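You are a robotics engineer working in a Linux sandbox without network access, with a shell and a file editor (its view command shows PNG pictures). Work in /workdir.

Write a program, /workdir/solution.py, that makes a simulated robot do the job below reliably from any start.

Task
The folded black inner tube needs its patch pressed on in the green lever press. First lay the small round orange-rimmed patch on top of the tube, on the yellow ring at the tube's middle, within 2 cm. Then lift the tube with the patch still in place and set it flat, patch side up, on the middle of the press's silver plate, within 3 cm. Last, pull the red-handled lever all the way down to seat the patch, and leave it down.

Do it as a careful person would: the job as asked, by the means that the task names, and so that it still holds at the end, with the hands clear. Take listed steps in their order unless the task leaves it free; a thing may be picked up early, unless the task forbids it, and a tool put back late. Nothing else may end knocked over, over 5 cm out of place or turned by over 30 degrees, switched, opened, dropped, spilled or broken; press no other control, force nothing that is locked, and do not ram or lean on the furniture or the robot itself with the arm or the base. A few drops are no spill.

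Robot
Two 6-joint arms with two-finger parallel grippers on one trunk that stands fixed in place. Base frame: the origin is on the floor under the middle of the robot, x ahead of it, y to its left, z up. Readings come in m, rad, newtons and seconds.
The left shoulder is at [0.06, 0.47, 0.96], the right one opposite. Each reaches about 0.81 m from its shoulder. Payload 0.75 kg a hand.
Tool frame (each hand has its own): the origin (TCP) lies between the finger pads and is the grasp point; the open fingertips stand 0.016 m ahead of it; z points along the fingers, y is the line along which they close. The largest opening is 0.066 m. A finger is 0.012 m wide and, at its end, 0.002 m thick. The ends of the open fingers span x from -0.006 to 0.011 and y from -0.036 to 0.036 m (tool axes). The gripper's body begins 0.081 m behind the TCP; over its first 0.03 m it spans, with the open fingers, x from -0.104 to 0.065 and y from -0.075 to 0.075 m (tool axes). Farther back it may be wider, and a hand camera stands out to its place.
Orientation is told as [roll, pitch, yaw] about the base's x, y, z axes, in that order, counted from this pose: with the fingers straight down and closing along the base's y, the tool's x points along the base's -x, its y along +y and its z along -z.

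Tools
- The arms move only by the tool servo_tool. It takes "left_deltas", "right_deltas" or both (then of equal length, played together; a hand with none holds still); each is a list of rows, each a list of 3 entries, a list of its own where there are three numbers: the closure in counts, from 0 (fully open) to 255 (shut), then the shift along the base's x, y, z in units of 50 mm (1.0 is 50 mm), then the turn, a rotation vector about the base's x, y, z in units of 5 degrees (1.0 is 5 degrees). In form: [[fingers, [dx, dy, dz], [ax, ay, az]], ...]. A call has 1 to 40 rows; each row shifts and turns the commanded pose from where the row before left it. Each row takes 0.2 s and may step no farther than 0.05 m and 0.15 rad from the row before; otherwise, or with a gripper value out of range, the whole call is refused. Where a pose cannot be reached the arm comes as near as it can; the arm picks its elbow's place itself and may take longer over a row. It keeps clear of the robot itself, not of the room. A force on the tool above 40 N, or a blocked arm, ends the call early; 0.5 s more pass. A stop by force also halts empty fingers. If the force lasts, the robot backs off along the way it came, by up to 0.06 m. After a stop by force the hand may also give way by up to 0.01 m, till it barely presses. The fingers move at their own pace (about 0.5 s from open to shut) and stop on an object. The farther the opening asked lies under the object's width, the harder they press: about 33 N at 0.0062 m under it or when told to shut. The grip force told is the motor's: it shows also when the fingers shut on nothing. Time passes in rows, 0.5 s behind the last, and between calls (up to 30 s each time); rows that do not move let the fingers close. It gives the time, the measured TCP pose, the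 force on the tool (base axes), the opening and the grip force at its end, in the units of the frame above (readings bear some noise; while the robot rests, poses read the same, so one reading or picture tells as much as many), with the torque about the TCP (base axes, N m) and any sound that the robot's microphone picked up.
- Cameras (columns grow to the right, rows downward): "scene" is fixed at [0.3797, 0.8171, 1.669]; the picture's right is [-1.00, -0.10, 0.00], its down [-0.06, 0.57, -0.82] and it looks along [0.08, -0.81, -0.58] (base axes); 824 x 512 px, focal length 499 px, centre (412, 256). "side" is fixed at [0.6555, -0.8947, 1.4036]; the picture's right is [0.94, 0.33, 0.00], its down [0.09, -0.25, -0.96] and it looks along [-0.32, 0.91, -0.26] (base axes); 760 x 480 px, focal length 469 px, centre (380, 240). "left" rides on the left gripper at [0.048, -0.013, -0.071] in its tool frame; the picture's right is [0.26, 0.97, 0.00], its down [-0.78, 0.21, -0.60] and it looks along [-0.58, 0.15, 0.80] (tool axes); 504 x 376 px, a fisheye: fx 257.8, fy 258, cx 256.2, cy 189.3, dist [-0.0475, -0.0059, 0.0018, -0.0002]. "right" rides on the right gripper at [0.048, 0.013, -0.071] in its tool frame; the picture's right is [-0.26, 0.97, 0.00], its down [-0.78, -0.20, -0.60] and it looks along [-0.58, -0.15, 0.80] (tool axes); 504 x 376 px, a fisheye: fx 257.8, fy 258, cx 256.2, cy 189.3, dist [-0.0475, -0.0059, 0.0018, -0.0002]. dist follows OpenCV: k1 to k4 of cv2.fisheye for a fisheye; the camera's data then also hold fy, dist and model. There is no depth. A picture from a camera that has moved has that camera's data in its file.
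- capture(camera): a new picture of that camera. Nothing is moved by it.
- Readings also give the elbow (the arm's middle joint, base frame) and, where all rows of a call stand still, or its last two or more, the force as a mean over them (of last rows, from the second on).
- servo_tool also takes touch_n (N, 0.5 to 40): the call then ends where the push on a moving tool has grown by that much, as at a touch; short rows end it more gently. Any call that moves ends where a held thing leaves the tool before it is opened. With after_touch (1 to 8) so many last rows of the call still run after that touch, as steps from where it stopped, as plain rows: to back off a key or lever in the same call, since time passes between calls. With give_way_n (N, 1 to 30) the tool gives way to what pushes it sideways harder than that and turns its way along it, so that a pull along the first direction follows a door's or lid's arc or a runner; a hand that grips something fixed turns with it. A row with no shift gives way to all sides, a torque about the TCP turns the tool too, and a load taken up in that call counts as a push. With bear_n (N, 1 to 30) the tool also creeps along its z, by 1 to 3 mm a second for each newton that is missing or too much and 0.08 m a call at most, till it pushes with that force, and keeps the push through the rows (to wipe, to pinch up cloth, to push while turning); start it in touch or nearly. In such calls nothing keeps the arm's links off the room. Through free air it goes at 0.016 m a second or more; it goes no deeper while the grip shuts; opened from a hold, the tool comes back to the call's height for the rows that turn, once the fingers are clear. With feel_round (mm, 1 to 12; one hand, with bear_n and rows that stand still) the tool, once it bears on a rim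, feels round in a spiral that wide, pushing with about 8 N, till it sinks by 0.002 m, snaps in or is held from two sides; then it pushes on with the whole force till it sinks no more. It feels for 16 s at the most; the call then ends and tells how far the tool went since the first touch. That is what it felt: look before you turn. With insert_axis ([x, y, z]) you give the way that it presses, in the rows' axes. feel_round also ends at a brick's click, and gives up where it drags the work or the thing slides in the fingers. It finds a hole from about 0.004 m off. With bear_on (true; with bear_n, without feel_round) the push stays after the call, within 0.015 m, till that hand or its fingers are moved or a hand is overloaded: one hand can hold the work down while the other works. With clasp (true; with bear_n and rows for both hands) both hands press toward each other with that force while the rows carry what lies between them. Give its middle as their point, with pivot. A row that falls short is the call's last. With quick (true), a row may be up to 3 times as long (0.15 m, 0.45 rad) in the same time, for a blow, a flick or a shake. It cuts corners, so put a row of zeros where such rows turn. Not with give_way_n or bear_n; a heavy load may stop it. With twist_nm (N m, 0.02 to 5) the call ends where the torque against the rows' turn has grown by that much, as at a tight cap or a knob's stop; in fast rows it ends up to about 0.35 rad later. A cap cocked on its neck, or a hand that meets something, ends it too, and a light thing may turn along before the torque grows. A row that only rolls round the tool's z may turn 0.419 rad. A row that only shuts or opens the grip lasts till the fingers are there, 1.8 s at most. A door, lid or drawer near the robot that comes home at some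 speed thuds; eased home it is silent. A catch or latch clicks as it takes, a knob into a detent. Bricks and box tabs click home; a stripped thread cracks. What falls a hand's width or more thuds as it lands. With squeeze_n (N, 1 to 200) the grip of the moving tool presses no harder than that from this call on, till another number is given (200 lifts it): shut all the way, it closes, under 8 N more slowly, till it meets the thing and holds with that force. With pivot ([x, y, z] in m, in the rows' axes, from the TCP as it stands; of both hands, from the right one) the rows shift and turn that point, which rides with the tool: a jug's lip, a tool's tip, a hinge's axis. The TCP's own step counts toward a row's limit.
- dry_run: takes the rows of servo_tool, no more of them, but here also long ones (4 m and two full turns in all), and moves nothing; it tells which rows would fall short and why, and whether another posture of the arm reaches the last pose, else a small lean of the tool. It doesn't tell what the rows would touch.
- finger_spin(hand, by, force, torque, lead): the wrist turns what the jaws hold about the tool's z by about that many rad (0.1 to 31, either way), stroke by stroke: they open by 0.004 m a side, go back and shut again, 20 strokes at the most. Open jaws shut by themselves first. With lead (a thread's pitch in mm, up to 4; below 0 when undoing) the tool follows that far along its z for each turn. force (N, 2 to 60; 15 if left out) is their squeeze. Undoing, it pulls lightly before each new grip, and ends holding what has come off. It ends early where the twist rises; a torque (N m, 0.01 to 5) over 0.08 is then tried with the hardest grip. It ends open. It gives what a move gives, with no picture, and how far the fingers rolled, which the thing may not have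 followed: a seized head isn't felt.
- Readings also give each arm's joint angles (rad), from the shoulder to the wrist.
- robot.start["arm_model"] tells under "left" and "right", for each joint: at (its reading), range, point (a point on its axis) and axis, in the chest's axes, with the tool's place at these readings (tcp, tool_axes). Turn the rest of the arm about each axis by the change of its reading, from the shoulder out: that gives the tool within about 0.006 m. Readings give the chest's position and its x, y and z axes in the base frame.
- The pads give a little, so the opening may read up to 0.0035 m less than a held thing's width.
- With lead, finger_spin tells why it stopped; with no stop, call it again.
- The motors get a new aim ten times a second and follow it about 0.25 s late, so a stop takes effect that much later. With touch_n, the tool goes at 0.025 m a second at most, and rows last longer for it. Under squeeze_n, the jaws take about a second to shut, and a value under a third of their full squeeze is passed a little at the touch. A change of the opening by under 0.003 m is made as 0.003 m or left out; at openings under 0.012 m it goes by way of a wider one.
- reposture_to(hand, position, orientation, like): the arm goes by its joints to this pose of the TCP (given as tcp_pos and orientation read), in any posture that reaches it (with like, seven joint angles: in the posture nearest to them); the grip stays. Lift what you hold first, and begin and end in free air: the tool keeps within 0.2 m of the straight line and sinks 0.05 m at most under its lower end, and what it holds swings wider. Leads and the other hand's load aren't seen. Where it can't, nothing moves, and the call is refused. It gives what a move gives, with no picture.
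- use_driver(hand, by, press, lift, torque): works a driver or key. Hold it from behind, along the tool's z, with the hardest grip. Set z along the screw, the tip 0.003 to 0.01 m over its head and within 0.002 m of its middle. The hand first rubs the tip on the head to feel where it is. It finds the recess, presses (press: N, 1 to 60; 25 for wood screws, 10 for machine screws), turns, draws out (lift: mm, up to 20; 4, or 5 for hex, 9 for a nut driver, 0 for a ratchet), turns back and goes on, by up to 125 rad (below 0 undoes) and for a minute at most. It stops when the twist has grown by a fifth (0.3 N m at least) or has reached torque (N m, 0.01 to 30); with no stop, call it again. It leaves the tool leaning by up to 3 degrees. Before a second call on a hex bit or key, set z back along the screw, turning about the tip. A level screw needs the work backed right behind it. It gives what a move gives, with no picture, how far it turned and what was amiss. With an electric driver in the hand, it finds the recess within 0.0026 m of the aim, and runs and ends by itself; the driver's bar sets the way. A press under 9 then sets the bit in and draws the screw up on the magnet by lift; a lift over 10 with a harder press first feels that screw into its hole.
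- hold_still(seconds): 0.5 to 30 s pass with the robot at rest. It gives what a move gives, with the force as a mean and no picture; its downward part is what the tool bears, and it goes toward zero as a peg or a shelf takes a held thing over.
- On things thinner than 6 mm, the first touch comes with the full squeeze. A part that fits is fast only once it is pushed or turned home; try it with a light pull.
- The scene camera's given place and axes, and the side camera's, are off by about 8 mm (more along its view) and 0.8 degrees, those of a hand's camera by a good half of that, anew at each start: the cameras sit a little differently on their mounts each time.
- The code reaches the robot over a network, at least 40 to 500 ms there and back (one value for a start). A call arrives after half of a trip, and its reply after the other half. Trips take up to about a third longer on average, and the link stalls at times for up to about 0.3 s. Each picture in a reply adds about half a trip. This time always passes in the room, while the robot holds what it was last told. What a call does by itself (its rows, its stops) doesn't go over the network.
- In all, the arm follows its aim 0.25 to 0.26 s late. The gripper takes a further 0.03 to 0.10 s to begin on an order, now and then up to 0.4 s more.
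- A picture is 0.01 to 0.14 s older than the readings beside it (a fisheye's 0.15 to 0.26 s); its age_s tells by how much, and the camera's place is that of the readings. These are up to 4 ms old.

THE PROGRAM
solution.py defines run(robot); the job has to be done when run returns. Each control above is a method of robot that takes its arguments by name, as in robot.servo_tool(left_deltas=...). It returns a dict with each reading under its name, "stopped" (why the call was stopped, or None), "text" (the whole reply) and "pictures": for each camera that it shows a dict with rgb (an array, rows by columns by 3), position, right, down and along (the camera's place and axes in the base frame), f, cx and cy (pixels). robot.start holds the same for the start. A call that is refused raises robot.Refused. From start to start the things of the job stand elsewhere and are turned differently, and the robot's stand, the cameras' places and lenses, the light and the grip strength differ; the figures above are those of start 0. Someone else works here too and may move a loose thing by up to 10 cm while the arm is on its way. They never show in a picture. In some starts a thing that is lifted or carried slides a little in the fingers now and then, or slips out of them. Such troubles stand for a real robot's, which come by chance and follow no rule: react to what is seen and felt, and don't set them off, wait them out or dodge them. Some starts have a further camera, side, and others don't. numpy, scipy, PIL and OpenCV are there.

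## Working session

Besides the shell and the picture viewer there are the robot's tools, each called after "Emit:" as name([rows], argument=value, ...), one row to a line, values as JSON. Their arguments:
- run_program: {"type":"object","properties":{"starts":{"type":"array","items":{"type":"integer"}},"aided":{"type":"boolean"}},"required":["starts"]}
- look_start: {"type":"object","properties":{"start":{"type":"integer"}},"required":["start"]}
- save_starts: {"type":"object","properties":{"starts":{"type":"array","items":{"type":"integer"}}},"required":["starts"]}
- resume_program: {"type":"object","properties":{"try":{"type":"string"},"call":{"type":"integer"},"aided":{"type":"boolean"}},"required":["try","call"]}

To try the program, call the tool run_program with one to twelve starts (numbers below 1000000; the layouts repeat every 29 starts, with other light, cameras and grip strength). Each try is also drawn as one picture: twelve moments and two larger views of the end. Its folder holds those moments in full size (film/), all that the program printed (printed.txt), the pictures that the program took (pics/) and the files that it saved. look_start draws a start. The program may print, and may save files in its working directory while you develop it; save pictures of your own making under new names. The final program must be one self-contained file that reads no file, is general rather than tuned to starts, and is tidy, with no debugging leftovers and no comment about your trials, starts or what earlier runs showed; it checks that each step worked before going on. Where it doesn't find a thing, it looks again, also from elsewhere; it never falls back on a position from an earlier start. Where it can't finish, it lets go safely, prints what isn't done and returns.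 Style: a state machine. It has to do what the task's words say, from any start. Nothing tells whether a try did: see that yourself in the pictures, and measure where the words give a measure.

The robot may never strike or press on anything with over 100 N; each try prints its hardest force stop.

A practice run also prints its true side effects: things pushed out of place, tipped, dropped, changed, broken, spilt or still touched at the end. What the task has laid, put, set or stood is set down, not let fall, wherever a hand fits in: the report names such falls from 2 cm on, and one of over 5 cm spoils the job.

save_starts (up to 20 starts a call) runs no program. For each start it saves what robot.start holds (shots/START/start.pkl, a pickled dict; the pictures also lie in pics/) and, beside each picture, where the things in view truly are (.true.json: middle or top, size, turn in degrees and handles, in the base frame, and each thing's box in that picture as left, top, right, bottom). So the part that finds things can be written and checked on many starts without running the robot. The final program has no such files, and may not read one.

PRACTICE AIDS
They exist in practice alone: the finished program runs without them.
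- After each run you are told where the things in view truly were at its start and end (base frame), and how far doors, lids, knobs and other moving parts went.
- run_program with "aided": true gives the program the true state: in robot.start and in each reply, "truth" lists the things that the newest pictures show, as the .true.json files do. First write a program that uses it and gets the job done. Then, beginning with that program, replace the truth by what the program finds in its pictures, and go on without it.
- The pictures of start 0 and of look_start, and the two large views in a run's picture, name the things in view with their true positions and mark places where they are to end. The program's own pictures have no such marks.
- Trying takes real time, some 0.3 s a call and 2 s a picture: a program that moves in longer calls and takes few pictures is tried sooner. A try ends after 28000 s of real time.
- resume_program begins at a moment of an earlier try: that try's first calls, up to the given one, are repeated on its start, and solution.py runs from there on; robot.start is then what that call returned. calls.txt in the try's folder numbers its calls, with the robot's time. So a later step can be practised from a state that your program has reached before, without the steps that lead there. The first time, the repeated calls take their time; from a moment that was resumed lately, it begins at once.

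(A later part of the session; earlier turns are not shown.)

View /workdir/view/m_a.png

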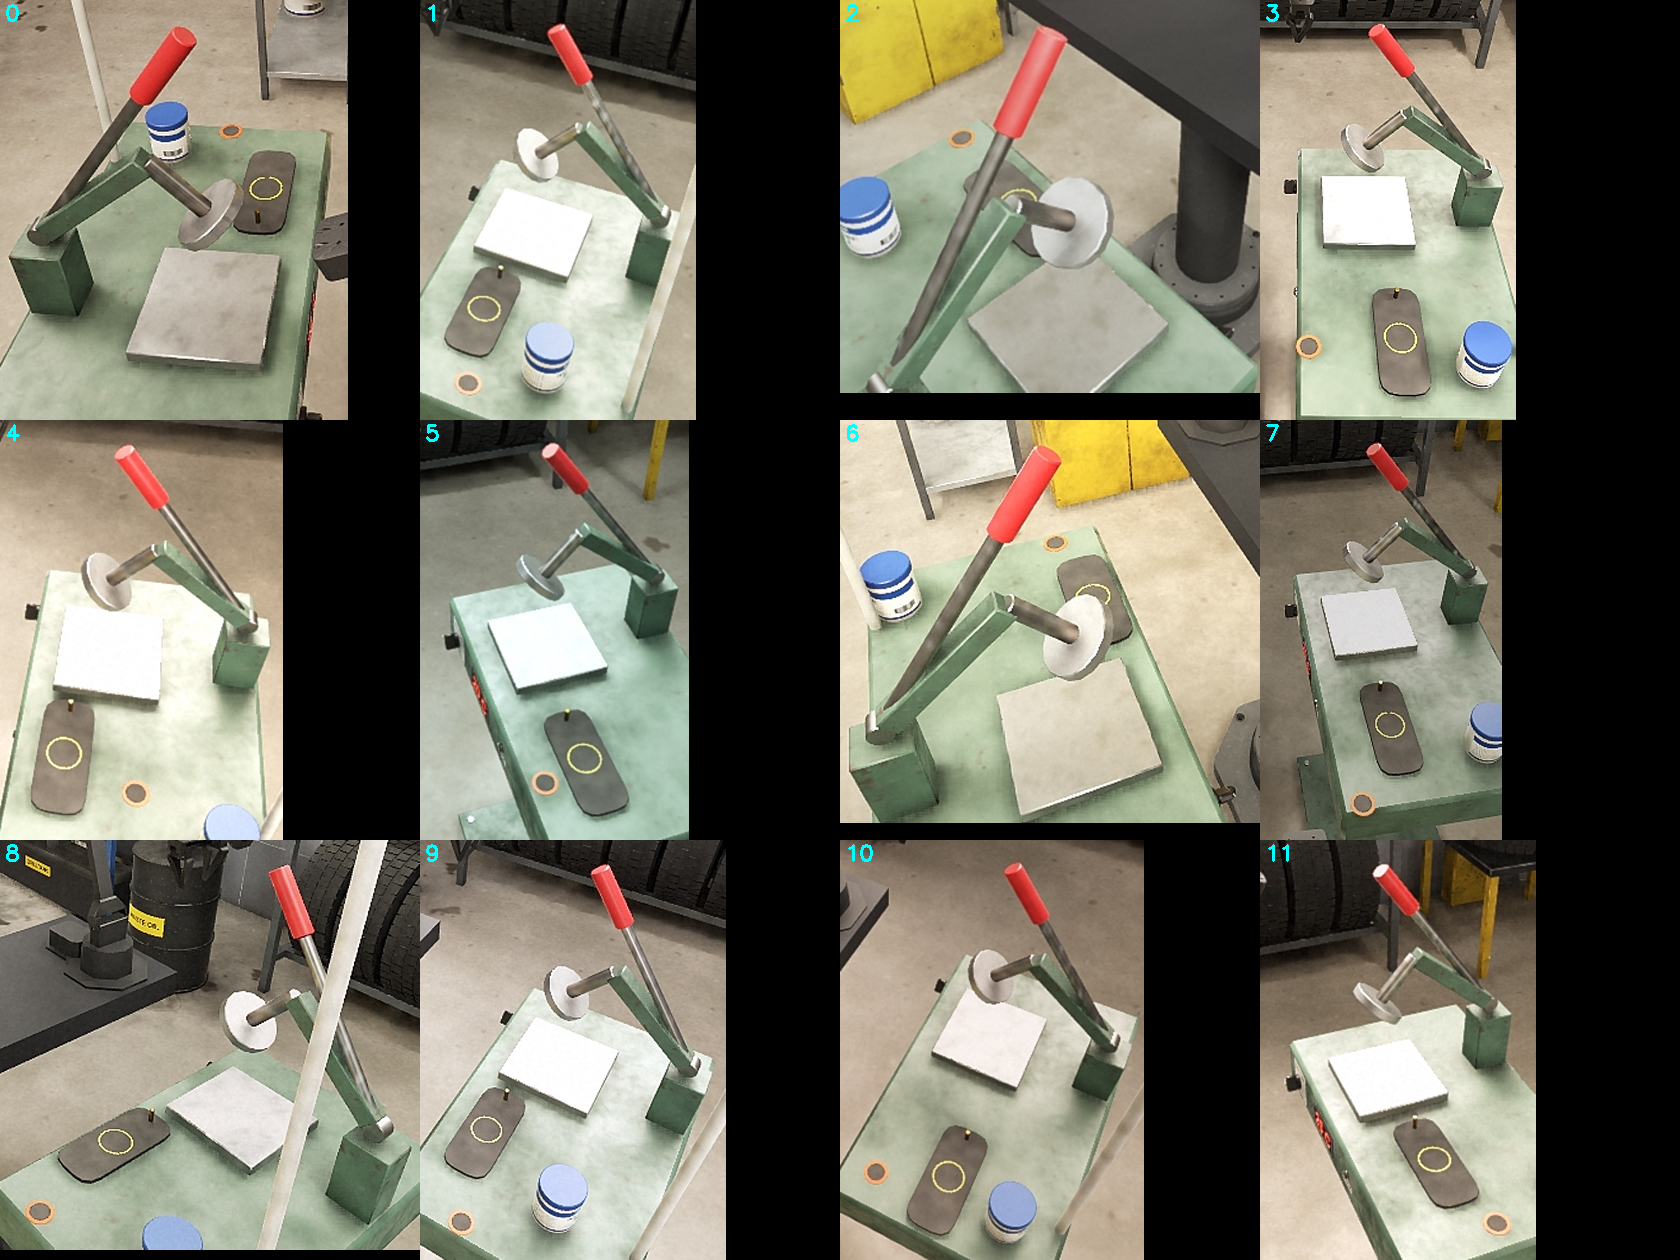

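View /workdir/view/m_b.png

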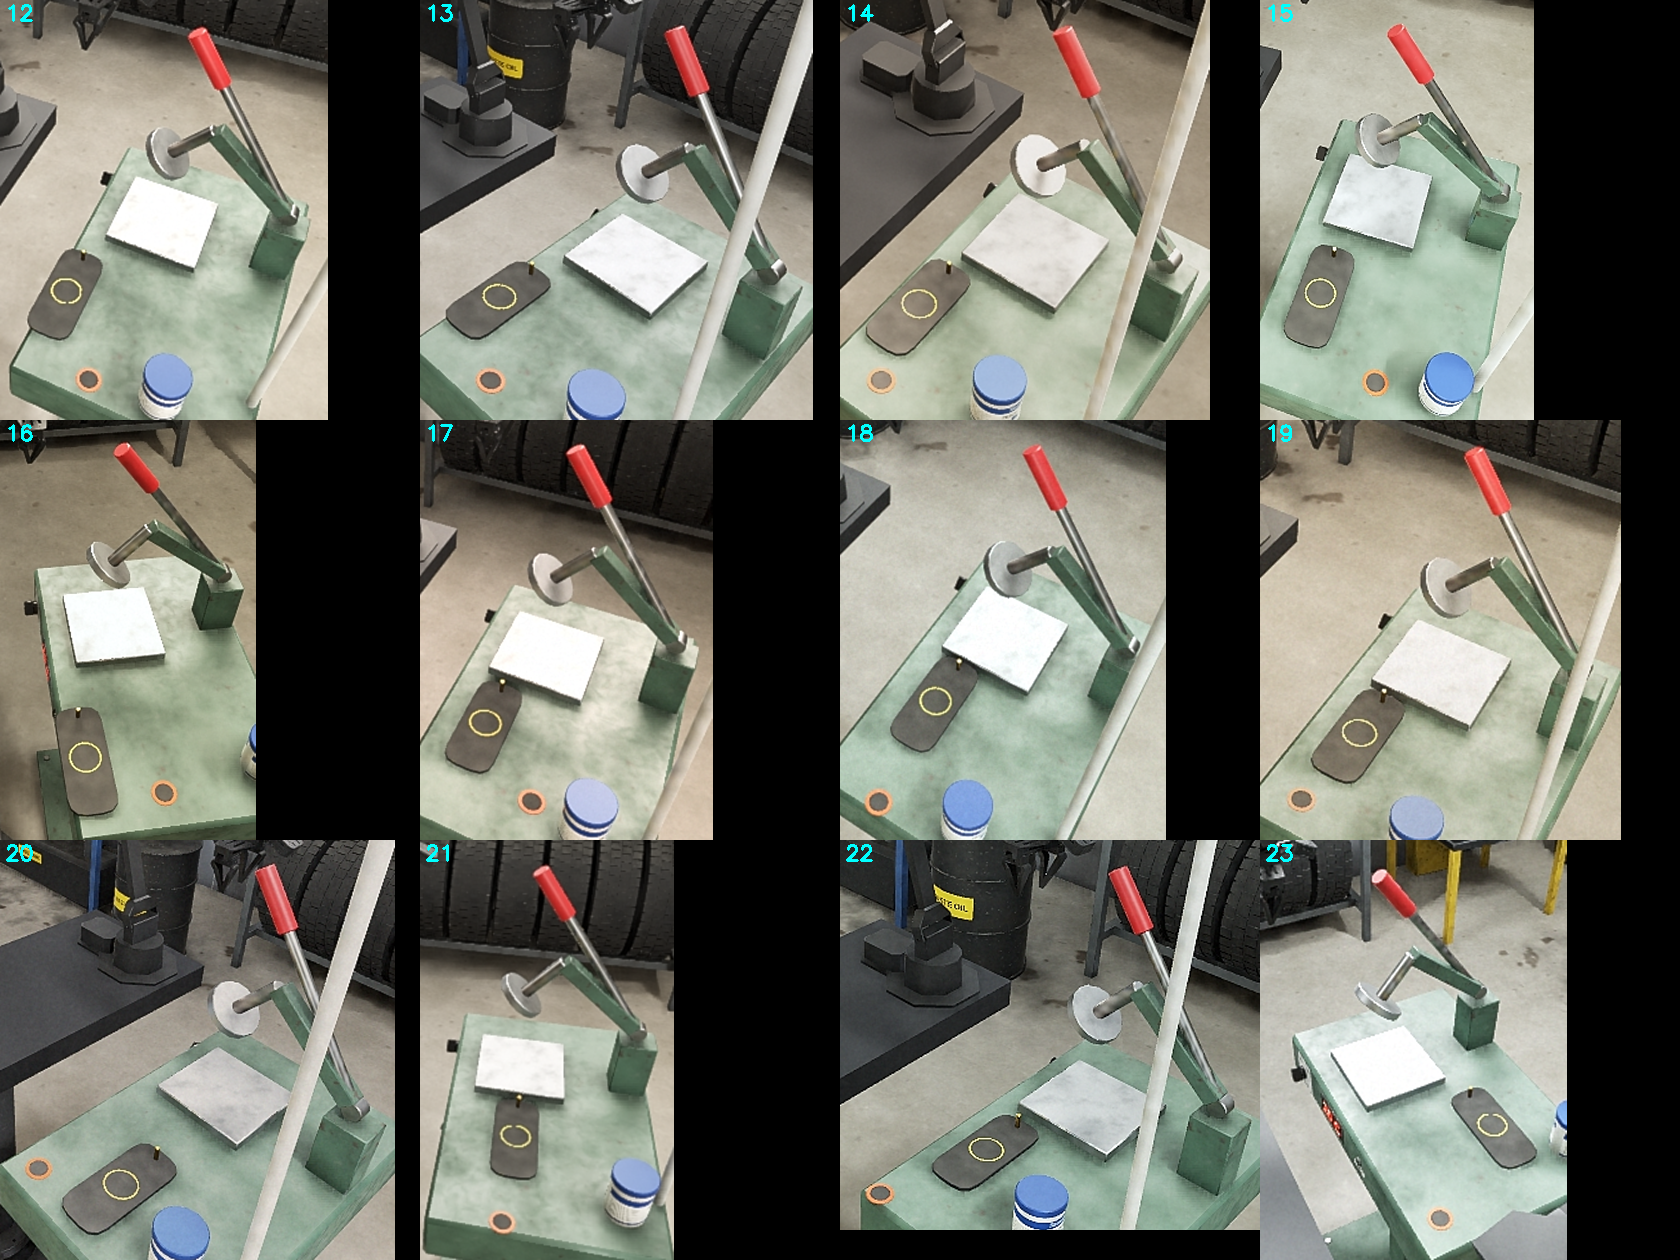

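```bash
cd /workdir; python3 -c "
import pickle,cv2,numpy as np
d=pickle.load(open('shots/0/start.pkl','rb'))
a=d['pictures']['side']['rgb']
A=cv2.resize(a[120:440,400:680],None,fx=2.8,fy=2.8,interpolation=cv2.INTER_CUBIC)
B=cv2.resize(a[110:430,100:340],None,fx=2.8,fy=2.8,interpolation=cv2.INTER_CUBIC)
B=(255*(B/255.)**0.6).astype(np.uint8)
cv2.imwrite('view/z.png',np.hstack([B,A])[...,::-1])
"
```

```text
(no output)
```

View /workdir/view/z.png

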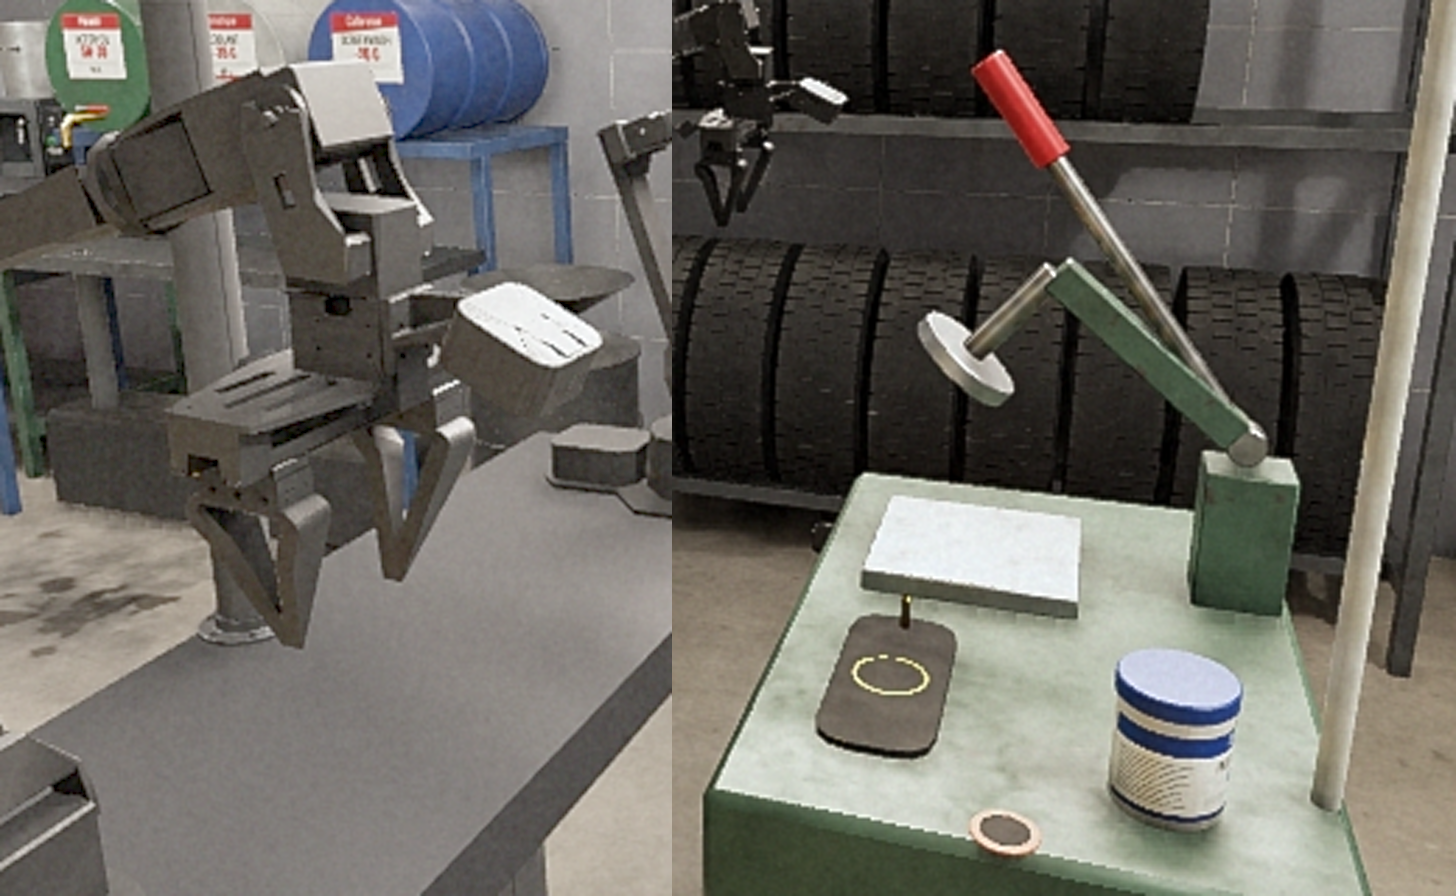

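```bash
cd /workdir; cat > dv.py <<'E'
import pickle, json, cv2, numpy as np
def load(s):
    d=pickle.load(open(f'/workdir/shots/{s}/start.pkl','rb'))
    T={t['name']:t for t in json.load(open(f'/workdir/shots/{s}/pics/000_scene.true.json'))['things']}
    return d,T
def proj(p,P):
    R=np.array([p['right'],p['down'],p['along']]); q=(np.asarray(P)-p['position'])@R.T
    if p.get('model')=='fisheye':
        r=np.hypot(q[...,0],q[...,1]); th=np.arctan2(r,q[...,2]); k=p['dist']
        td=th*(1+k[0]*th**2+k[1]*th**4+k[2]*th**6+k[3]*th**8); s=td/np.maximum(r,1e-9)
        return np.stack([p['cx']+p['f']*s*q[...,0],p['cy']+p['fy']*s*q[...,1]],-1)
    return np.stack([p['cx']+p['f']*q[...,0]/q[...,2],p['cy']+p['f']*q[...,1]/q[...,2]],-1)
def top(p,c,z,hx,hy,res):
    xs=np.arange(hx[1],hx[0],-res)+c[0]; ys=np.arange(hy[1],hy[0],-res)+c[1]
    X,Y=np.meshgrid(xs,ys,indexing='ij'); uv=proj(p,np.stack([X,Y,np.full_like(X,z)],-1)).astype(np.float32)
    return cv2.remap(p['rgb'],uv[...,0],uv[...,1],cv2.INTER_CUBIC)
E
python3 -c "
from dv import *
L=[]
for s,cam in ((3,'scene'),(15,'scene'),(0,'scene'),(24,'scene')):
    d,T=load(s); c=T['vulcaniser plate']['top']
    im=top(d['pictures'][cam],c,0.88,(-.2,.35),(-.5,.3),0.001).copy()
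    for x in np.arange(-.2,.35,.1): cv2.line(im,(0,int((.35-x)*1000)),(12,int((.35-x)*1000)),(255,0,255),2); cv2.putText(im,'%.1f'%x,(14,int((.35-x)*1000)),0,.5,(255,0,255),1)
    for y in np.arange(-.5,.3,.1): cv2.line(im,(int((.3-y)*1000),0),(int((.3-y)*1000),12),(255,0,255),2); cv2.putText(im,'%.1f'%y,(int((.3-y)*1000),26),0,.5,(255,0,255),1)
    for n in ('tube patch','folded inner tube'):
        q=np.array(T[n]['centre'])-c; cv2.drawMarker(im,(int((.3-q[1])*1000),int((.35-q[0])*1000)),(0,255,255),0,10)
    L.append(im[:550,:800])
cv2.imwrite('view/z.png',np.vstack([np.hstack(L[:2]),np.hstack(L[2:])])[...,::-1])
for s in range(29):
    d,T=load(s); c=np.array(T['vulcaniser plate']['top']); p=np.array(T['tube patch']['centre']); t=np.array(T['folded inner tube']['centre'])
    Ls=np.array([.06,.47]);Rs=np.array([.06,-.47]); n=np.linalg.norm
    v=t[:2]+[0,.075]
    print(s,'rel patch',np.round(p-c,3)[:2],'tube',np.round(t-c,3)[:2],'| R: patch %.2f ring %.2f | L: patch %.2f ring %.2f valve %.2f plate %.2f'%(n(p[:2]-Rs),n(t[:2]-Rs),n(p[:2]-Ls),n(t[:2]-Ls),n(v-Ls),n(c[:2]+[0,.075]-Ls)))
"
```

```text
0 rel patch [ 0.052 -0.399] tube [-0.042 -0.242] | R: patch 0.66 ring 0.68 | L: patch 0.85 ring 0.67 valve 0.62 plate 0.55
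1 rel patch [ 0.007 -0.365] tube [-0.022 -0.214] | R: patch 0.64 ring 0.72 | L: patch 0.79 ring 0.67 valve 0.62 plate 0.55
2 rel patch [-0.086 -0.391] tube [-0.069 -0.208] | R: patch 0.62 ring 0.76 | L: patch 0.75 ring 0.64 valve 0.59 plate 0.59
3 rel patch [-0.119 -0.295] tube [ 0.039 -0.28 ] | R: patch 0.46 ring 0.57 | L: patch 0.62 ring 0.69 valve 0.63 plate 0.43
4 rel patch [ 0.062 -0.254] tube [-0.055 -0.208] | R: patch 0.68 ring 0.63 | L: patch 0.75 ring 0.64 valve 0.59 plate 0.52
5 rel patch [-0.104 -0.271] tube [-0.027 -0.251] | R: patch 0.62 ring 0.69 | L: patch 0.65 ring 0.69 valve 0.64 plate 0.55
6 rel patch [-0.059 -0.387] tube [-0.085 -0.23 ] | R: patch 0.58 ring 0.66 | L: patch 0.77 ring 0.63 valve 0.58 plate 0.55
7 rel patch [-0.102 -0.402] tube [-0.017 -0.262] | R: patch 0.46 ring 0.62 | L: patch 0.77 ring 0.71 valve 0.65 plate 0.52
8 rel patch [-0.049 -0.391] tube [-0.084 -0.21 ] | R: patch 0.62 ring 0.71 | L: patch 0.81 ring 0.66 valve 0.61 plate 0.60
9 rel patch [-0.009 -0.391] tube [-0.053 -0.213] | R: patch 0.66 ring 0.73 | L: patch 0.84 ring 0.68 valve 0.64 plate 0.60
10 rel patch [-0.074 -0.353] tube [ 0.044 -0.304] | R: patch 0.59 ring 0.71 | L: patch 0.73 ring 0.78 valve 0.73 plate 0.55
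11 rel patch [ 0.031 -0.371] tube [-0.004 -0.221] | R: patch 0.69 ring 0.76 | L: patch 0.78 ring 0.66 valve 0.61 plate 0.54
12 rel patch [-0.007 -0.379] tube [-0.109 -0.237] | R: patch 0.61 ring 0.65 | L: patch 0.72 ring 0.55 valve 0.50 plate 0.49
13 rel patch [-0.001 -0.368] tube [-0.104 -0.239] | R: patch 0.66 ring 0.68 | L: patch 0.75 ring 0.59 valve 0.54 plate 0.54
14 rel patch [-0.049 -0.354] tube [-0.086 -0.21 ] | R: patch 0.46 ring 0.55 | L: patch 0.71 ring 0.56 valve 0.50 plate 0.43
15 rel patch [ 0.088 -0.348] tube [-0.048 -0.229] | R: patch 0.65 ring 0.62 | L: patch 0.84 ring 0.66 valve 0.61 plate 0.52
16 rel patch [ 0.016 -0.357] tube [-0.105 -0.28 ] | R: patch 0.50 ring 0.48 | L: patch 0.74 ring 0.61 valve 0.55 plate 0.43
17 rel patch [ 0.071 -0.313] tube [-0.049 -0.207] | R: patch 0.66 ring 0.63 | L: patch 0.80 ring 0.64 valve 0.59 plate 0.52
18 rel patch [-0.023 -0.397] tube [-0.041 -0.191] | R: patch 0.67 ring 0.79 | L: patch 0.79 ring 0.65 valve 0.61 plate 0.59
19 rel patch [-0.067 -0.354] tube [-0.054 -0.195] | R: patch 0.66 ring 0.78 | L: patch 0.73 ring 0.64 valve 0.60 plate 0.59
20 rel patch [-0.088 -0.37 ] tube [ 0.021 -0.291] | R: patch 0.49 ring 0.63 | L: patch 0.75 ring 0.75 valve 0.70 plate 0.52
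21 rel patch [-0.012 -0.397] tube [ 0.    -0.202] | R: patch 0.68 ring 0.81 | L: patch 0.80 ring 0.69 valve 0.65 plate 0.59
22 rel patch [-0.109 -0.4  ] tube [-0.057 -0.21 ] | R: patch 0.56 ring 0.73 | L: patch 0.71 ring 0.61 valve 0.56 plate 0.54
23 rel patch [-0.082 -0.355] tube [ 0.109 -0.229] | R: patch 0.43 ring 0.66 | L: patch 0.69 ring 0.70 valve 0.65 plate 0.43
24 rel patch [-0.11  -0.396] tube [-0.039 -0.268] | R: patch 0.60 ring 0.74 | L: patch 0.67 ring 0.63 valve 0.58 plate 0.53
25 rel patch [-0.071 -0.374] tube [ 0.015 -0.272] | R: patch 0.57 ring 0.71 | L: patch 0.75 ring 0.73 valve 0.69 plate 0.55
26 rel patch [-0.004 -0.396] tube [-0.049 -0.237] | R: patch 0.55 ring 0.61 | L: patch 0.82 ring 0.67 valve 0.61 plate 0.52
27 rel patch [-0.088 -0.285] tube [-0.002 -0.248] | R: patch 0.55 ring 0.64 | L: patch 0.68 ring 0.70 valve 0.65 plate 0.52
28 rel patch [-0.043 -0.375] tube [-0.024 -0.222] | R: patch 0.64 ring 0.75 | L: patch 0.80 ring 0.71 valve 0.67 plate 0.60
```

View /workdir/view/z.png

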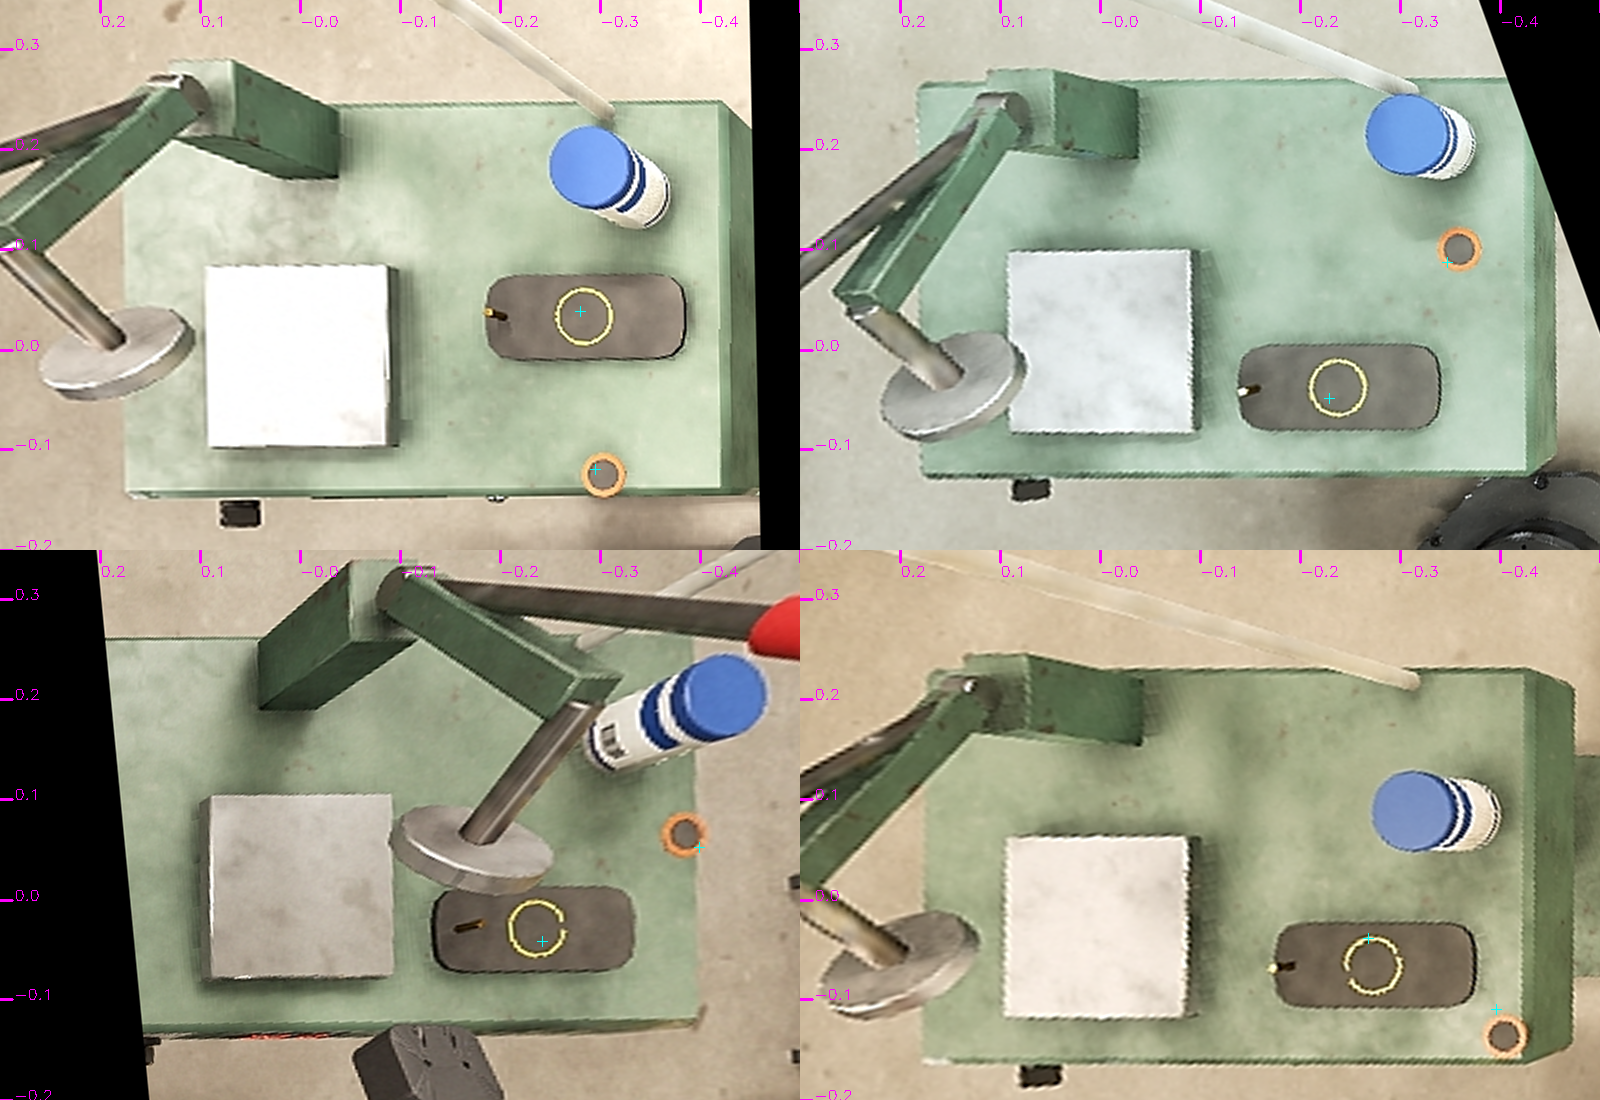

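```bash
cd /workdir; cat > explib.py <<'E'
import numpy as np, pickle
from scipy.spatial.transform import Rotation as Rot
R0=np.diag([-1.,1.,-1.])
def rot_of(o): return Rot.from_euler('xyz',o).as_matrix()@R0
def tool_rot(az,tilt,roll=0.):
    return Rot.from_euler('z',az).as_matrix()@Rot.from_euler('x',roll).as_matrix()@Rot.from_euler('y',-tilt).as_matrix()@R0
SH={'left':np.array([.06,.47,.96]),'right':np.array([.06,-.47,.96])}
class X:
    def __init__(s,robot):
        s.r=robot; s.last=robot.start; s.log=[]; s.grip={'left':0,'right':0}
        s.cmd={h:s.pose(h) for h in SH}
        s.T={t['name']:t for t in s.things(robot.start)}
    def things(s,r):
        t=r.get('truth')
        if t is None: return []
        return t['things'] if isinstance(t,dict) else t
    def pose(s,h): return np.array(s.last[h+'_tcp_pos']),rot_of(s.last[h+'_orientation'])
    def rec(s,tag,r,h=None):
        s.log.append((tag,r,{k:(v[0].copy(),v[1].copy()) for k,v in s.cmd.items()}))
        if h+'_tcp_pos' in r:
            s.last=r
            p,R=s.pose(h)
            print(tag,'t',r['t'],'pos',p,'err',np.round((p-s.cmd[h][0])*1e3,1),'rot',np.round(Rot.from_matrix(R@s.cmd[h][1].T).as_rotvec(degrees=True),1),'F',r[h+'_force'],'w',r[h+'_gripper_width'],r[h+'_gripper_force'],r['stopped'] or '',list(r.get('pictures',{})))
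        for t in s.things(r): s.T[t['name']]=t
    def move(s,tag,h,p=None,R=None,g=None,step=.03,rstep=.12,hold=0,**kw):
        p0,Rc=s.cmd[h]; p=p0 if p is None else np.array(p,float); R=Rc if R is None else R
        if g is not None: s.grip[h]=g
        rv=Rot.from_matrix(R@Rc.T).as_rotvec(); d=p-p0
        n=int(max(1,np.ceil(np.linalg.norm(d)/step),np.ceil(np.linalg.norm(rv)/rstep)))
        rows=[[s.grip[h],list(d/n/.05),list(np.degrees(rv)/n/5)]]*n+[[s.grip[h],[0,0,0],[0,0,0]]]*hold
        r=s.r.servo_tool(**{h+'_deltas':rows},**kw); s.cmd[h]=(p,R); s.rec(tag,r,h); return r
    def cap(s,tag,h,cam=None):
        r=s.r.capture(camera=cam or h); s.rec(tag,r,h); return r
    def save(s): pickle.dump(s.log,open('log.pkl','wb'))
E
cat > e1.py <<'E'
def run(robot):
    x=X(robot)
    print(list(robot.start.keys())); print(robot.start['truth'])
    h='right'
    P=np.array(x.T['tube patch']['centre']); d=P-SH[h]; az=np.arctan2(d[1],d[0]); 
    R=tool_rot(az,np.radians(35))
    r=x.move('high',h,P+[0,0,.15]-.05*np.array([np.cos(az),np.sin(az),0]),R)
    print(r['text']); print(list(r.keys()))
    r=x.cap('c1',h); print(r['text']); print(list(r.keys()))
    x.move('zero',h); x.move('zero',h)
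    x.move('mid',h,P+[0,0,.08]); x.cap('c2',h)
    x.move('low',h,P+[0,0,.045]); x.cap('c3',h)
    x.move('shut',h,g=60,hold=2); x.cap('c4',h)
    x.move('shut',h,g=128,hold=2); x.cap('c5',h)
    x.move('shut',h,g=255,hold=2); x.cap('c6',h)
    x.move('open',h,g=0,hold=2)
    r=x.move('touch',h,P+[0,0,-.01],step=.004,touch_n=3); print(r['text']); x.cap('c7',h); x.cap('side',h,'side')
    x.move('zero',h); x.move('zero',h)
    x.save()
E
cat explib.py e1.py > solution.py
```

```text
(no output)
```

Emit:
run_program(starts=[4], aided=true)

```text
start 4: the program ran to its end; ended at 18 s after 20 calls; force stops 0; side effects: vulcaniser arm was not taken as far as it goes; tube patch was dragged, not carried; picture: runs/003_start4/film.png
truly, at the start (base frame, m): tube patch middle [0.602, -0.054, 0.881], turned 173.0 degrees; folded inner tube middle [0.485, -0.008, 0.897], turned 90.0 degrees; vulcaniser plate top [0.54, 0.2, 0.9], turned -90.0 degrees; tube vulcaniser clamp lever middle [0.609, 0.2, 1.116], turned to 0.0 degrees (shut 0.0, open 40.0); tube vulcaniser switch middle [0.386, 0.32, 0.83], turned to 0.0 degrees (shut 0.0, open 90.0)
truly, at the end (base frame, m): tube patch middle [0.619, -0.132, 0.881], turned 174.0 degrees; folded inner tube middle [0.485, -0.008, 0.897], turned 90.0 degrees; vulcaniser plate top [0.54, 0.2, 0.9], turned -90.0 degrees; tube vulcaniser clamp lever middle [0.609, 0.2, 1.116], turned to 0.0 degrees (shut 0.0, open 40.0); patch cement tub middle [0.727, -0.13, 0.925], turned 90.0 degrees; tube vulcaniser switch middle [0.386, 0.32, 0.83], turned to 0.0 degrees (shut 0.0, open 90.0)
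truly, parts that move: tube vulcaniser clamp lever turns from 0 (shut) to 40 (open) degrees: 0 at the start, 0 to 0 on the way, 0 at the end; tube vulcaniser switch turns from 0 (shut) to 90 (open) degrees: 0 at the start, 0 to 0 on the way, 0 at the end
', 'truth', 'pictures']
taken
['stopped', 'text', 'taken', 'truth', 'pictures']
zero t 5.1 pos [ 0.5611 -0.0865  1.0235] err [-1.2 -2.1 -7.5] rot [-0.5  0.5 -0.2] F [-17.6, -14.3, -6.8] w 0.0659 0.1  []
zero t 5.9 pos [ 0.5612 -0.0864  1.0237] err [-1.1 -2.  -7.3] rot [-0.5  0.5 -0.2] F [-17.5, -13.3, -6.6] w 0.0659 0.1  []
mid t 7.2 pos [ 0.5996 -0.057   0.9502] err [ -2.4  -3.  -10.8] rot [-0.7  0.6 -0.2] F [-23.5, -19.1, -4.7] w 0.0659 0.0  []
low t 8.5 pos [ 0.5997 -0.0561  0.9185] err [-2.3 -2.1 -7.5] rot [-0.5  0.5 -0.1] F [7.3, 5.3, 5.0] w 0.0659 0.0  []
shut t 10.2 pos [ 0.5993 -0.0553  0.9171] err [-2.7 -1.3 -8.9] rot [-0.3  0.6 -0.1] F [7.3, 7.0, 5.4] w 0.05 0.0  []
shut t 11.8 pos [ 0.5992 -0.0553  0.9167] err [-2.8 -1.3 -9.3] rot [-0.3  0.6 -0.1] F [-6.0, -4.7, -0.1] w 0.033 0.0  []
shut t 13.4 pos [ 0.5991 -0.055   0.9164] err [-2.9 -1.  -9.6] rot [-0.4  0.6 -0.1] F [-4.4, -4.1, 0.8] w 0.0 17.3  []
open t 15.2 pos [ 0.599  -0.055   0.9161] err [-3.  -1.  -9.9] rot [-0.5  0.6 -0.1] F [-4.3, -4.0, 0.2] w 0.0657 0.1  []
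touch t 16.3 pos [ 0.5988 -0.0548  0.916 ] err [-3.2 -0.8 45. ] rot [-0.4  0.7 -0. ] F [4.2, 3.4, 0.2] w 0.0657 0.0 stopped in row 2 (right hand): the force on the tool changed by as much as was asked; the commanded pose now lies on the row's line, as far along as the tool got []
t: 16.3
left_tcp_pos: [0.3, 0.4703, 1.1584]
left_orientation: [0.0, 0.007, -0.003]
left_force: [-1.6, -0.4, -3.0]
left_torque: [-0.08, -0.13, -0.03]
left_gripper_width: 0.0659
left_gripper_force: 0.0
left_joint angles: [0.0, -0.337, 0.0, 1.585, 0.0, 1.902, -0.003]
left_elbow: [0.017, 0.47, 1.263]
right_tcp_pos: [0.5988, -0.0548, 0.916]
right_orientation: [0.002, -0.597, 0.653]
right_force: [4.2, 3.4, 0.2]
right_torque: [0.0, -0.13, 0.02]
right_gripper_width: 0.0657
right_gripper_force: 0.0
right_joint angles: [0.656, 0.878, 0.0, 0.775, 0.0, 0.892, 0.003]
right_elbow: [0.2731, -0.306, 1.106]
right joints allow a turn about the tool's z of: [2.967, -2.967]
chest position: [-0.0002, 0.0002, 0.96]
chest axes: [[1.0, 0.0, 0.0], [0.0, 1.0, 0.0], [0.0, 0.0, 1.0]]
stopped in row 2 (right hand): the force on the tool changed by as much as was asked; the commanded pose now lies on the row's line, as far along as the tool got
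zero t 17.5 pos [ 0.5991 -0.0556  0.9183] err [-2.9 -1.6 47.3] rot [-0.6  0.7 -0.1] F [-19.6, -15.1, -4.3] w 0.0657 0.0  []
zero t 18.4 pos [ 0.5992 -0.0557  0.9184] err [-2.8 -1.7 47.4] rot [-0.7  0.6 -0.2] F [0.1, -0.1, 2.3] w 0.0657 0.0  []
```

```bash
cd /workdir; ls -R runs/003_start4 | head -60; cat runs/003_start4/printed.txt | cut -c1-600 | head -50; cat runs/003_start4/calls.txt | cut -c1-200
```

```text
runs/003_start4:
calls.txt
film
film.png
log.pkl
pics
printed.txt
solution.py

runs/003_start4/film:
00_0s.png
01_0s.png
02_5s.png
03_5s.png
04_5s.png
05_10s.png
06_10s.png
07_15s.png
08_15s.png
09_15s.png
10_18s.png
11_18s.png

runs/003_start4/pics:
000_left.json
000_left.png
000_right.json
000_right.png
000_scene.json
000_scene.png
000_side.json
000_side.png
002_right.json
002_right.png
007_right.json
007_right.png
009_right.json
009_right.png
012_right.json
012_right.png
014_right.json
014_right.png
016_right.json
016_right.png
020_right.json
020_right.png
021_side.json
021_side.png
['stopped', 'text', 't', 'left_tcp_pos', 'left_orientation', 'left_force', 'left_torque', 'left_gripper_width', 'left_gripper_force', 'left_joint angles', 'left_elbow', 'right_tcp_pos', 'right_orientation', 'right_force', 'right_torque', 'right_gripper_width', 'right_gripper_force', 'right_joint angles', 'right_elbow', 'chest position', 'chest axes', 'truth', 'pictures', 'arm_model']
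[{'name': 'tube patch', 'centre': [0.602, -0.054, 0.881], 'size': [0.044, 0.044, 0.002], 'yaw': 173.0, 'tilt': 0, 'foot_top_z': [0.88, 0.882]}, {'name': 'folded inner tube', 'centre': [0.485, -0.008, 0.897], 'size': [0.2, 0.085, 0.035], 'yaw': 90.0, 'tilt': 0, 'foot_top_z': [0.88, 0.915]}, {'name': 'vulcaniser plate', 'top': [0.54, 0.2, 0.9], 'size': [0.18, 0.18], 'yaw': -90.0}, {'name': 'tube vulcaniser clamp lever', 'centre': [0.609, 0.2, 1.116], 'handles': [[0.55, 0.2, 1.29]], 'moves': 'turns', 'axis': [0.0, -1.0, 0.0], 'pivot': [0.75, 0.2, 1.02], 'now': 0.0, 'shut_open': [0.0, 40.0]}, {'na
high t 4.0 pos [ 0.5606 -0.0874  1.0232] err [-1.7 -3.  -7.8] rot [-0.6  0.7 -0.3] F [-17.1, -15.7, -7.7] w 0.0659 0.2  []
t: 4.0
left_tcp_pos: [0.3002, 0.4704, 1.1583]
left_orientation: [0.0, 0.007, -0.002]
left_force: [0.0, 0.6, -1.0]
left_torque: [-0.06, -0.26, -0.03]
left_gripper_width: 0.0659
left_gripper_force: 0.1
left_joint angles: [-0.002, -0.337, 0.0, 1.585, 0.0, 1.901, -0.003]
left_elbow: [0.017, 0.47, 1.263]
right_tcp_pos: [0.5606, -0.0874, 1.0232]
right_orientation: [-0.002, -0.595, 0.651]
right_force: [-17.1, -15.7, -7.7]
right_torque: [0.04, -0.12, -0.03]
right_gripper_width: 0.0659
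right_gripper_force: 0.2
right_joint angles: [0.654, 0.599, 0.0, 0.923, -0.005, 1.025, 0.005]
right_elbow: [0.233, -0.337, 1.174]
right joints allow a turn about the tool's z of: [2.967, -2.967]
chest position: [-0.0002, 0.0002, 0.96]
chest axes: [[1.0, 0.0, 0.0], [0.0, 1.0, 0.0], [0.0, 0.0, 1.0]]
['stopped', 'text', 't', 'left_tcp_pos', 'left_orientation', 'left_force', 'left_torque', 'left_gripper_width', 'left_gripper_force', 'left_joint angles', 'left_elbow', 'right_tcp_pos', 'right_orientation', 'right_force', 'right_torque', 'right_gripper_width', 'right_gripper_force', 'right_joint angles', 'right_elbow', "right joints allow a turn about the tool's z of", 'chest position', 'chest axes', 'truth', 'pictures']
taken
['stopped', 'text', 'taken', 'truth', 'pictures']
zero t 5.1 pos [ 0.5611 -0.0865  1.0235] err [-1.2 -2.1 -7.5] rot [-0.5  0.5 -0.2] F [-17.6, -14.3, -6.8] w 0.0659 0.1  []
zero t 5.9 pos [ 0.5612 -0.0864  1.0237] err [-1.1 -2.  -7.3] rot [-0.5  0.5 -0.2] F [-17.5, -13.3, -6.6] w 0.0659 0.1  []
mid t 7.2 pos [ 0.5996 -0.057   0.9502] err [ -2.4  -3.  -10.8] rot [-0.7  0.6 -0.2] F [-23.5, -19.1, -4.7] w 0.0659 0.0  []
low t 8.5 pos [ 0.5997 -0.0561  0.9185] err [-2.3 -2.1 -7.5] rot [-0.5  0.5 -0.1] F [7.3, 5.3, 5.0] w 0.0659 0.0  []
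shut t 10.2 pos [ 0.5993 -0.0553  0.9171] err [-2.7 -1.3 -8.9] rot [-0.3  0.6 -0.1] F [7.3, 7.0, 5.4] w 0.05 0.0  []
shut t 11.8 pos [ 0.5992 -0.0553  0.9167] err [-2.8 -1.3 -9.3] rot [-0.3  0.6 -0.1] F [-6.0, -4.7, -0.1] w 0.033 0.0  []
shut t 13.4 pos [ 0.5991 -0.055   0.9164] err [-2.9 -1.  -9.6] rot [-0.4  0.6 -0.1] F [-4.4, -4.1, 0.8] w 0.0 17.3  []
open t 15.2 pos [ 0.599  -0.055   0.9161] err [-3.  -1.  -9.9] rot [-0.5  0.6 -0.1] F [-4.3, -4.0, 0.2] w 0.0657 0.1  []
touch t 16.3 pos [ 0.5988 -0.0548  0.916 ] err [-3.2 -0.8 45. ] rot [-0.4  0.7 -0. ] F [4.2, 3.4, 0.2] w 0.0657 0.0 stopped in row 2 (right hand): the force on the tool changed by as much as was asked; the commanded pose now lies on the row's line, as far along as the tool got []
t: 16.3
left_tcp_pos: [0.3, 0.4703, 1.1584]
left_orientation: [0.0, 0.007, -0.003]
left_force: [-1.6, -0.4, -3.0]
left_torque: [-0.08, -0.13, -0.03]
left_gripper_width: 0.0659
left_gripper_force: 0.0
left_joint angles: [0.0, -0.337, 0.0, 1.585, 0.0, 1.902, -0.003]
left_elbow: [0.017, 0.47, 1.263]
right_tcp_pos: [0.5988, -0.0548, 0.916]
right_orientation: [0.002, -0.597, 0.653]
right_force: [4.2, 3.4, 0.2]
right_torque: [0.0, -0.13, 0.02]
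right_gripper_width: 0.0657
right_gripper_force: 0.0
1 4.0 s servo_tool
2 4.2 s capture
3 5.1 s servo_tool
4 5.9 s servo_tool
5 7.2 s servo_tool
6 7.4 s capture
7 8.5 s servo_tool
8 8.6 s capture
9 10.2 s servo_tool
10 10.3 s capture
11 11.8 s servo_tool
12 11.9 s capture
13 13.4 s servo_tool
14 13.5 s capture
15 15.2 s servo_tool
16 16.3 s servo_tool
17 16.4 s capture
18 16.6 s capture
19 17.5 s servo_tool
20 18.4 s servo_tool
```

View /workdir/runs/003_start4/film.png

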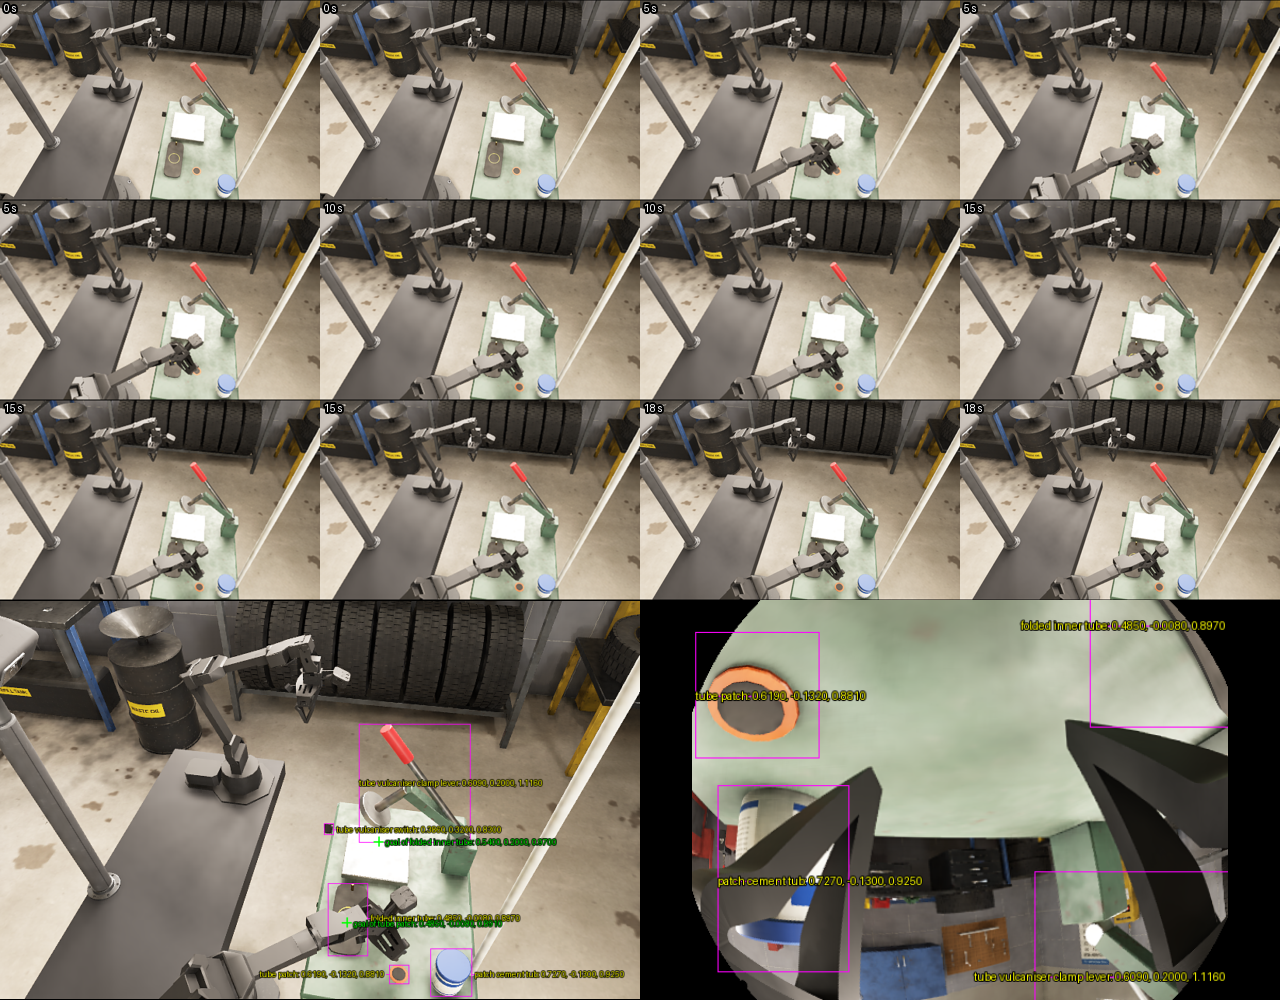

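```bash
cd /workdir; cat > sheet.py <<'E'
import sys,cv2,numpy as np,glob,os
def sheet(files,cols=3,out='view/z.png',k=1.0):
    L=[]
    for f in files:
        im=cv2.imread(f)
        if im.shape[0]==376: im=im[::-1,::-1].copy()
        s=376*k/im.shape[0]; im=cv2.resize(im,None,fx=s,fy=s,interpolation=cv2.INTER_AREA if s<1 else cv2.INTER_CUBIC)
        W=int(504*k); H=int(376*k); o=np.zeros((H,W,3),np.uint8); x0=max(0,(im.shape[1]-W)//2); c=im[:H,x0:x0+W]; o[:c.shape[0],:c.shape[1]]=c
        cv2.putText(o,os.path.basename(f)[:-4],(4,16),0,.55,(0,255,255),2); L.append(o)
    while len(L)%cols: L.append(np.zeros_like(L[0]))
    cv2.imwrite(out,np.vstack([np.hstack(L[i:i+cols]) for i in range(0,len(L),cols)]))
if __name__=='__main__':
    run=sys.argv[1]; cols=int(sys.argv[2]); k=float(sys.argv[3])
    fs=[]
    for pat in sys.argv[4:]: fs+=sorted(glob.glob(f'runs/{run}*/pics/{pat}.png'))
    sheet(fs,cols,k=k)
E
python3 sheet.py 003 3 1 '00[279]_right' '01[246]_right'; python3 -c "
import pickle
L=pickle.load(open('runs/003_start4/log.pkl','rb'))
for tag,r,c in L:
    if r.get('pictures'): print(tag,[t['centre'] for t in r['truth'] if t['name']=='tube patch'], r['taken'], {k:v for k,v in list(r['pictures'].values())[0].items() if k in('age_s','position')})
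"
```

```text
c1 [[0.602, -0.054, 0.881]]  {'position': array([ 0.4899, -0.1245,  1.0552]), 'age_s': 0.182}
c2 [[0.602, -0.054, 0.881]]  {'position': array([ 0.5289, -0.094 ,  0.9827]), 'age_s': 0.171}
c3 [[0.612, -0.1, 0.881]]  {'position': array([ 0.5287, -0.0941,  0.9499]), 'age_s': 0.174}
c4 [[0.619, -0.132, 0.881]]  {'position': array([ 0.5283, -0.0935,  0.9489]), 'age_s': 0.177}
c5 [[0.619, -0.132, 0.881]]  {'position': array([ 0.5282, -0.0935,  0.9486]), 'age_s': 0.17}
c6 [[0.619, -0.132, 0.881]]  {'position': array([ 0.5282, -0.0935,  0.9481]), 'age_s': 0.186}
c7 [[0.619, -0.132, 0.881]]  {'position': array([ 0.528 , -0.0933,  0.9478]), 'age_s': 0.189}
side [[0.619, -0.132, 0.881]]  {'position': array([ 1.238 , -1.3112,  1.8382]), 'age_s': 0.026}
```

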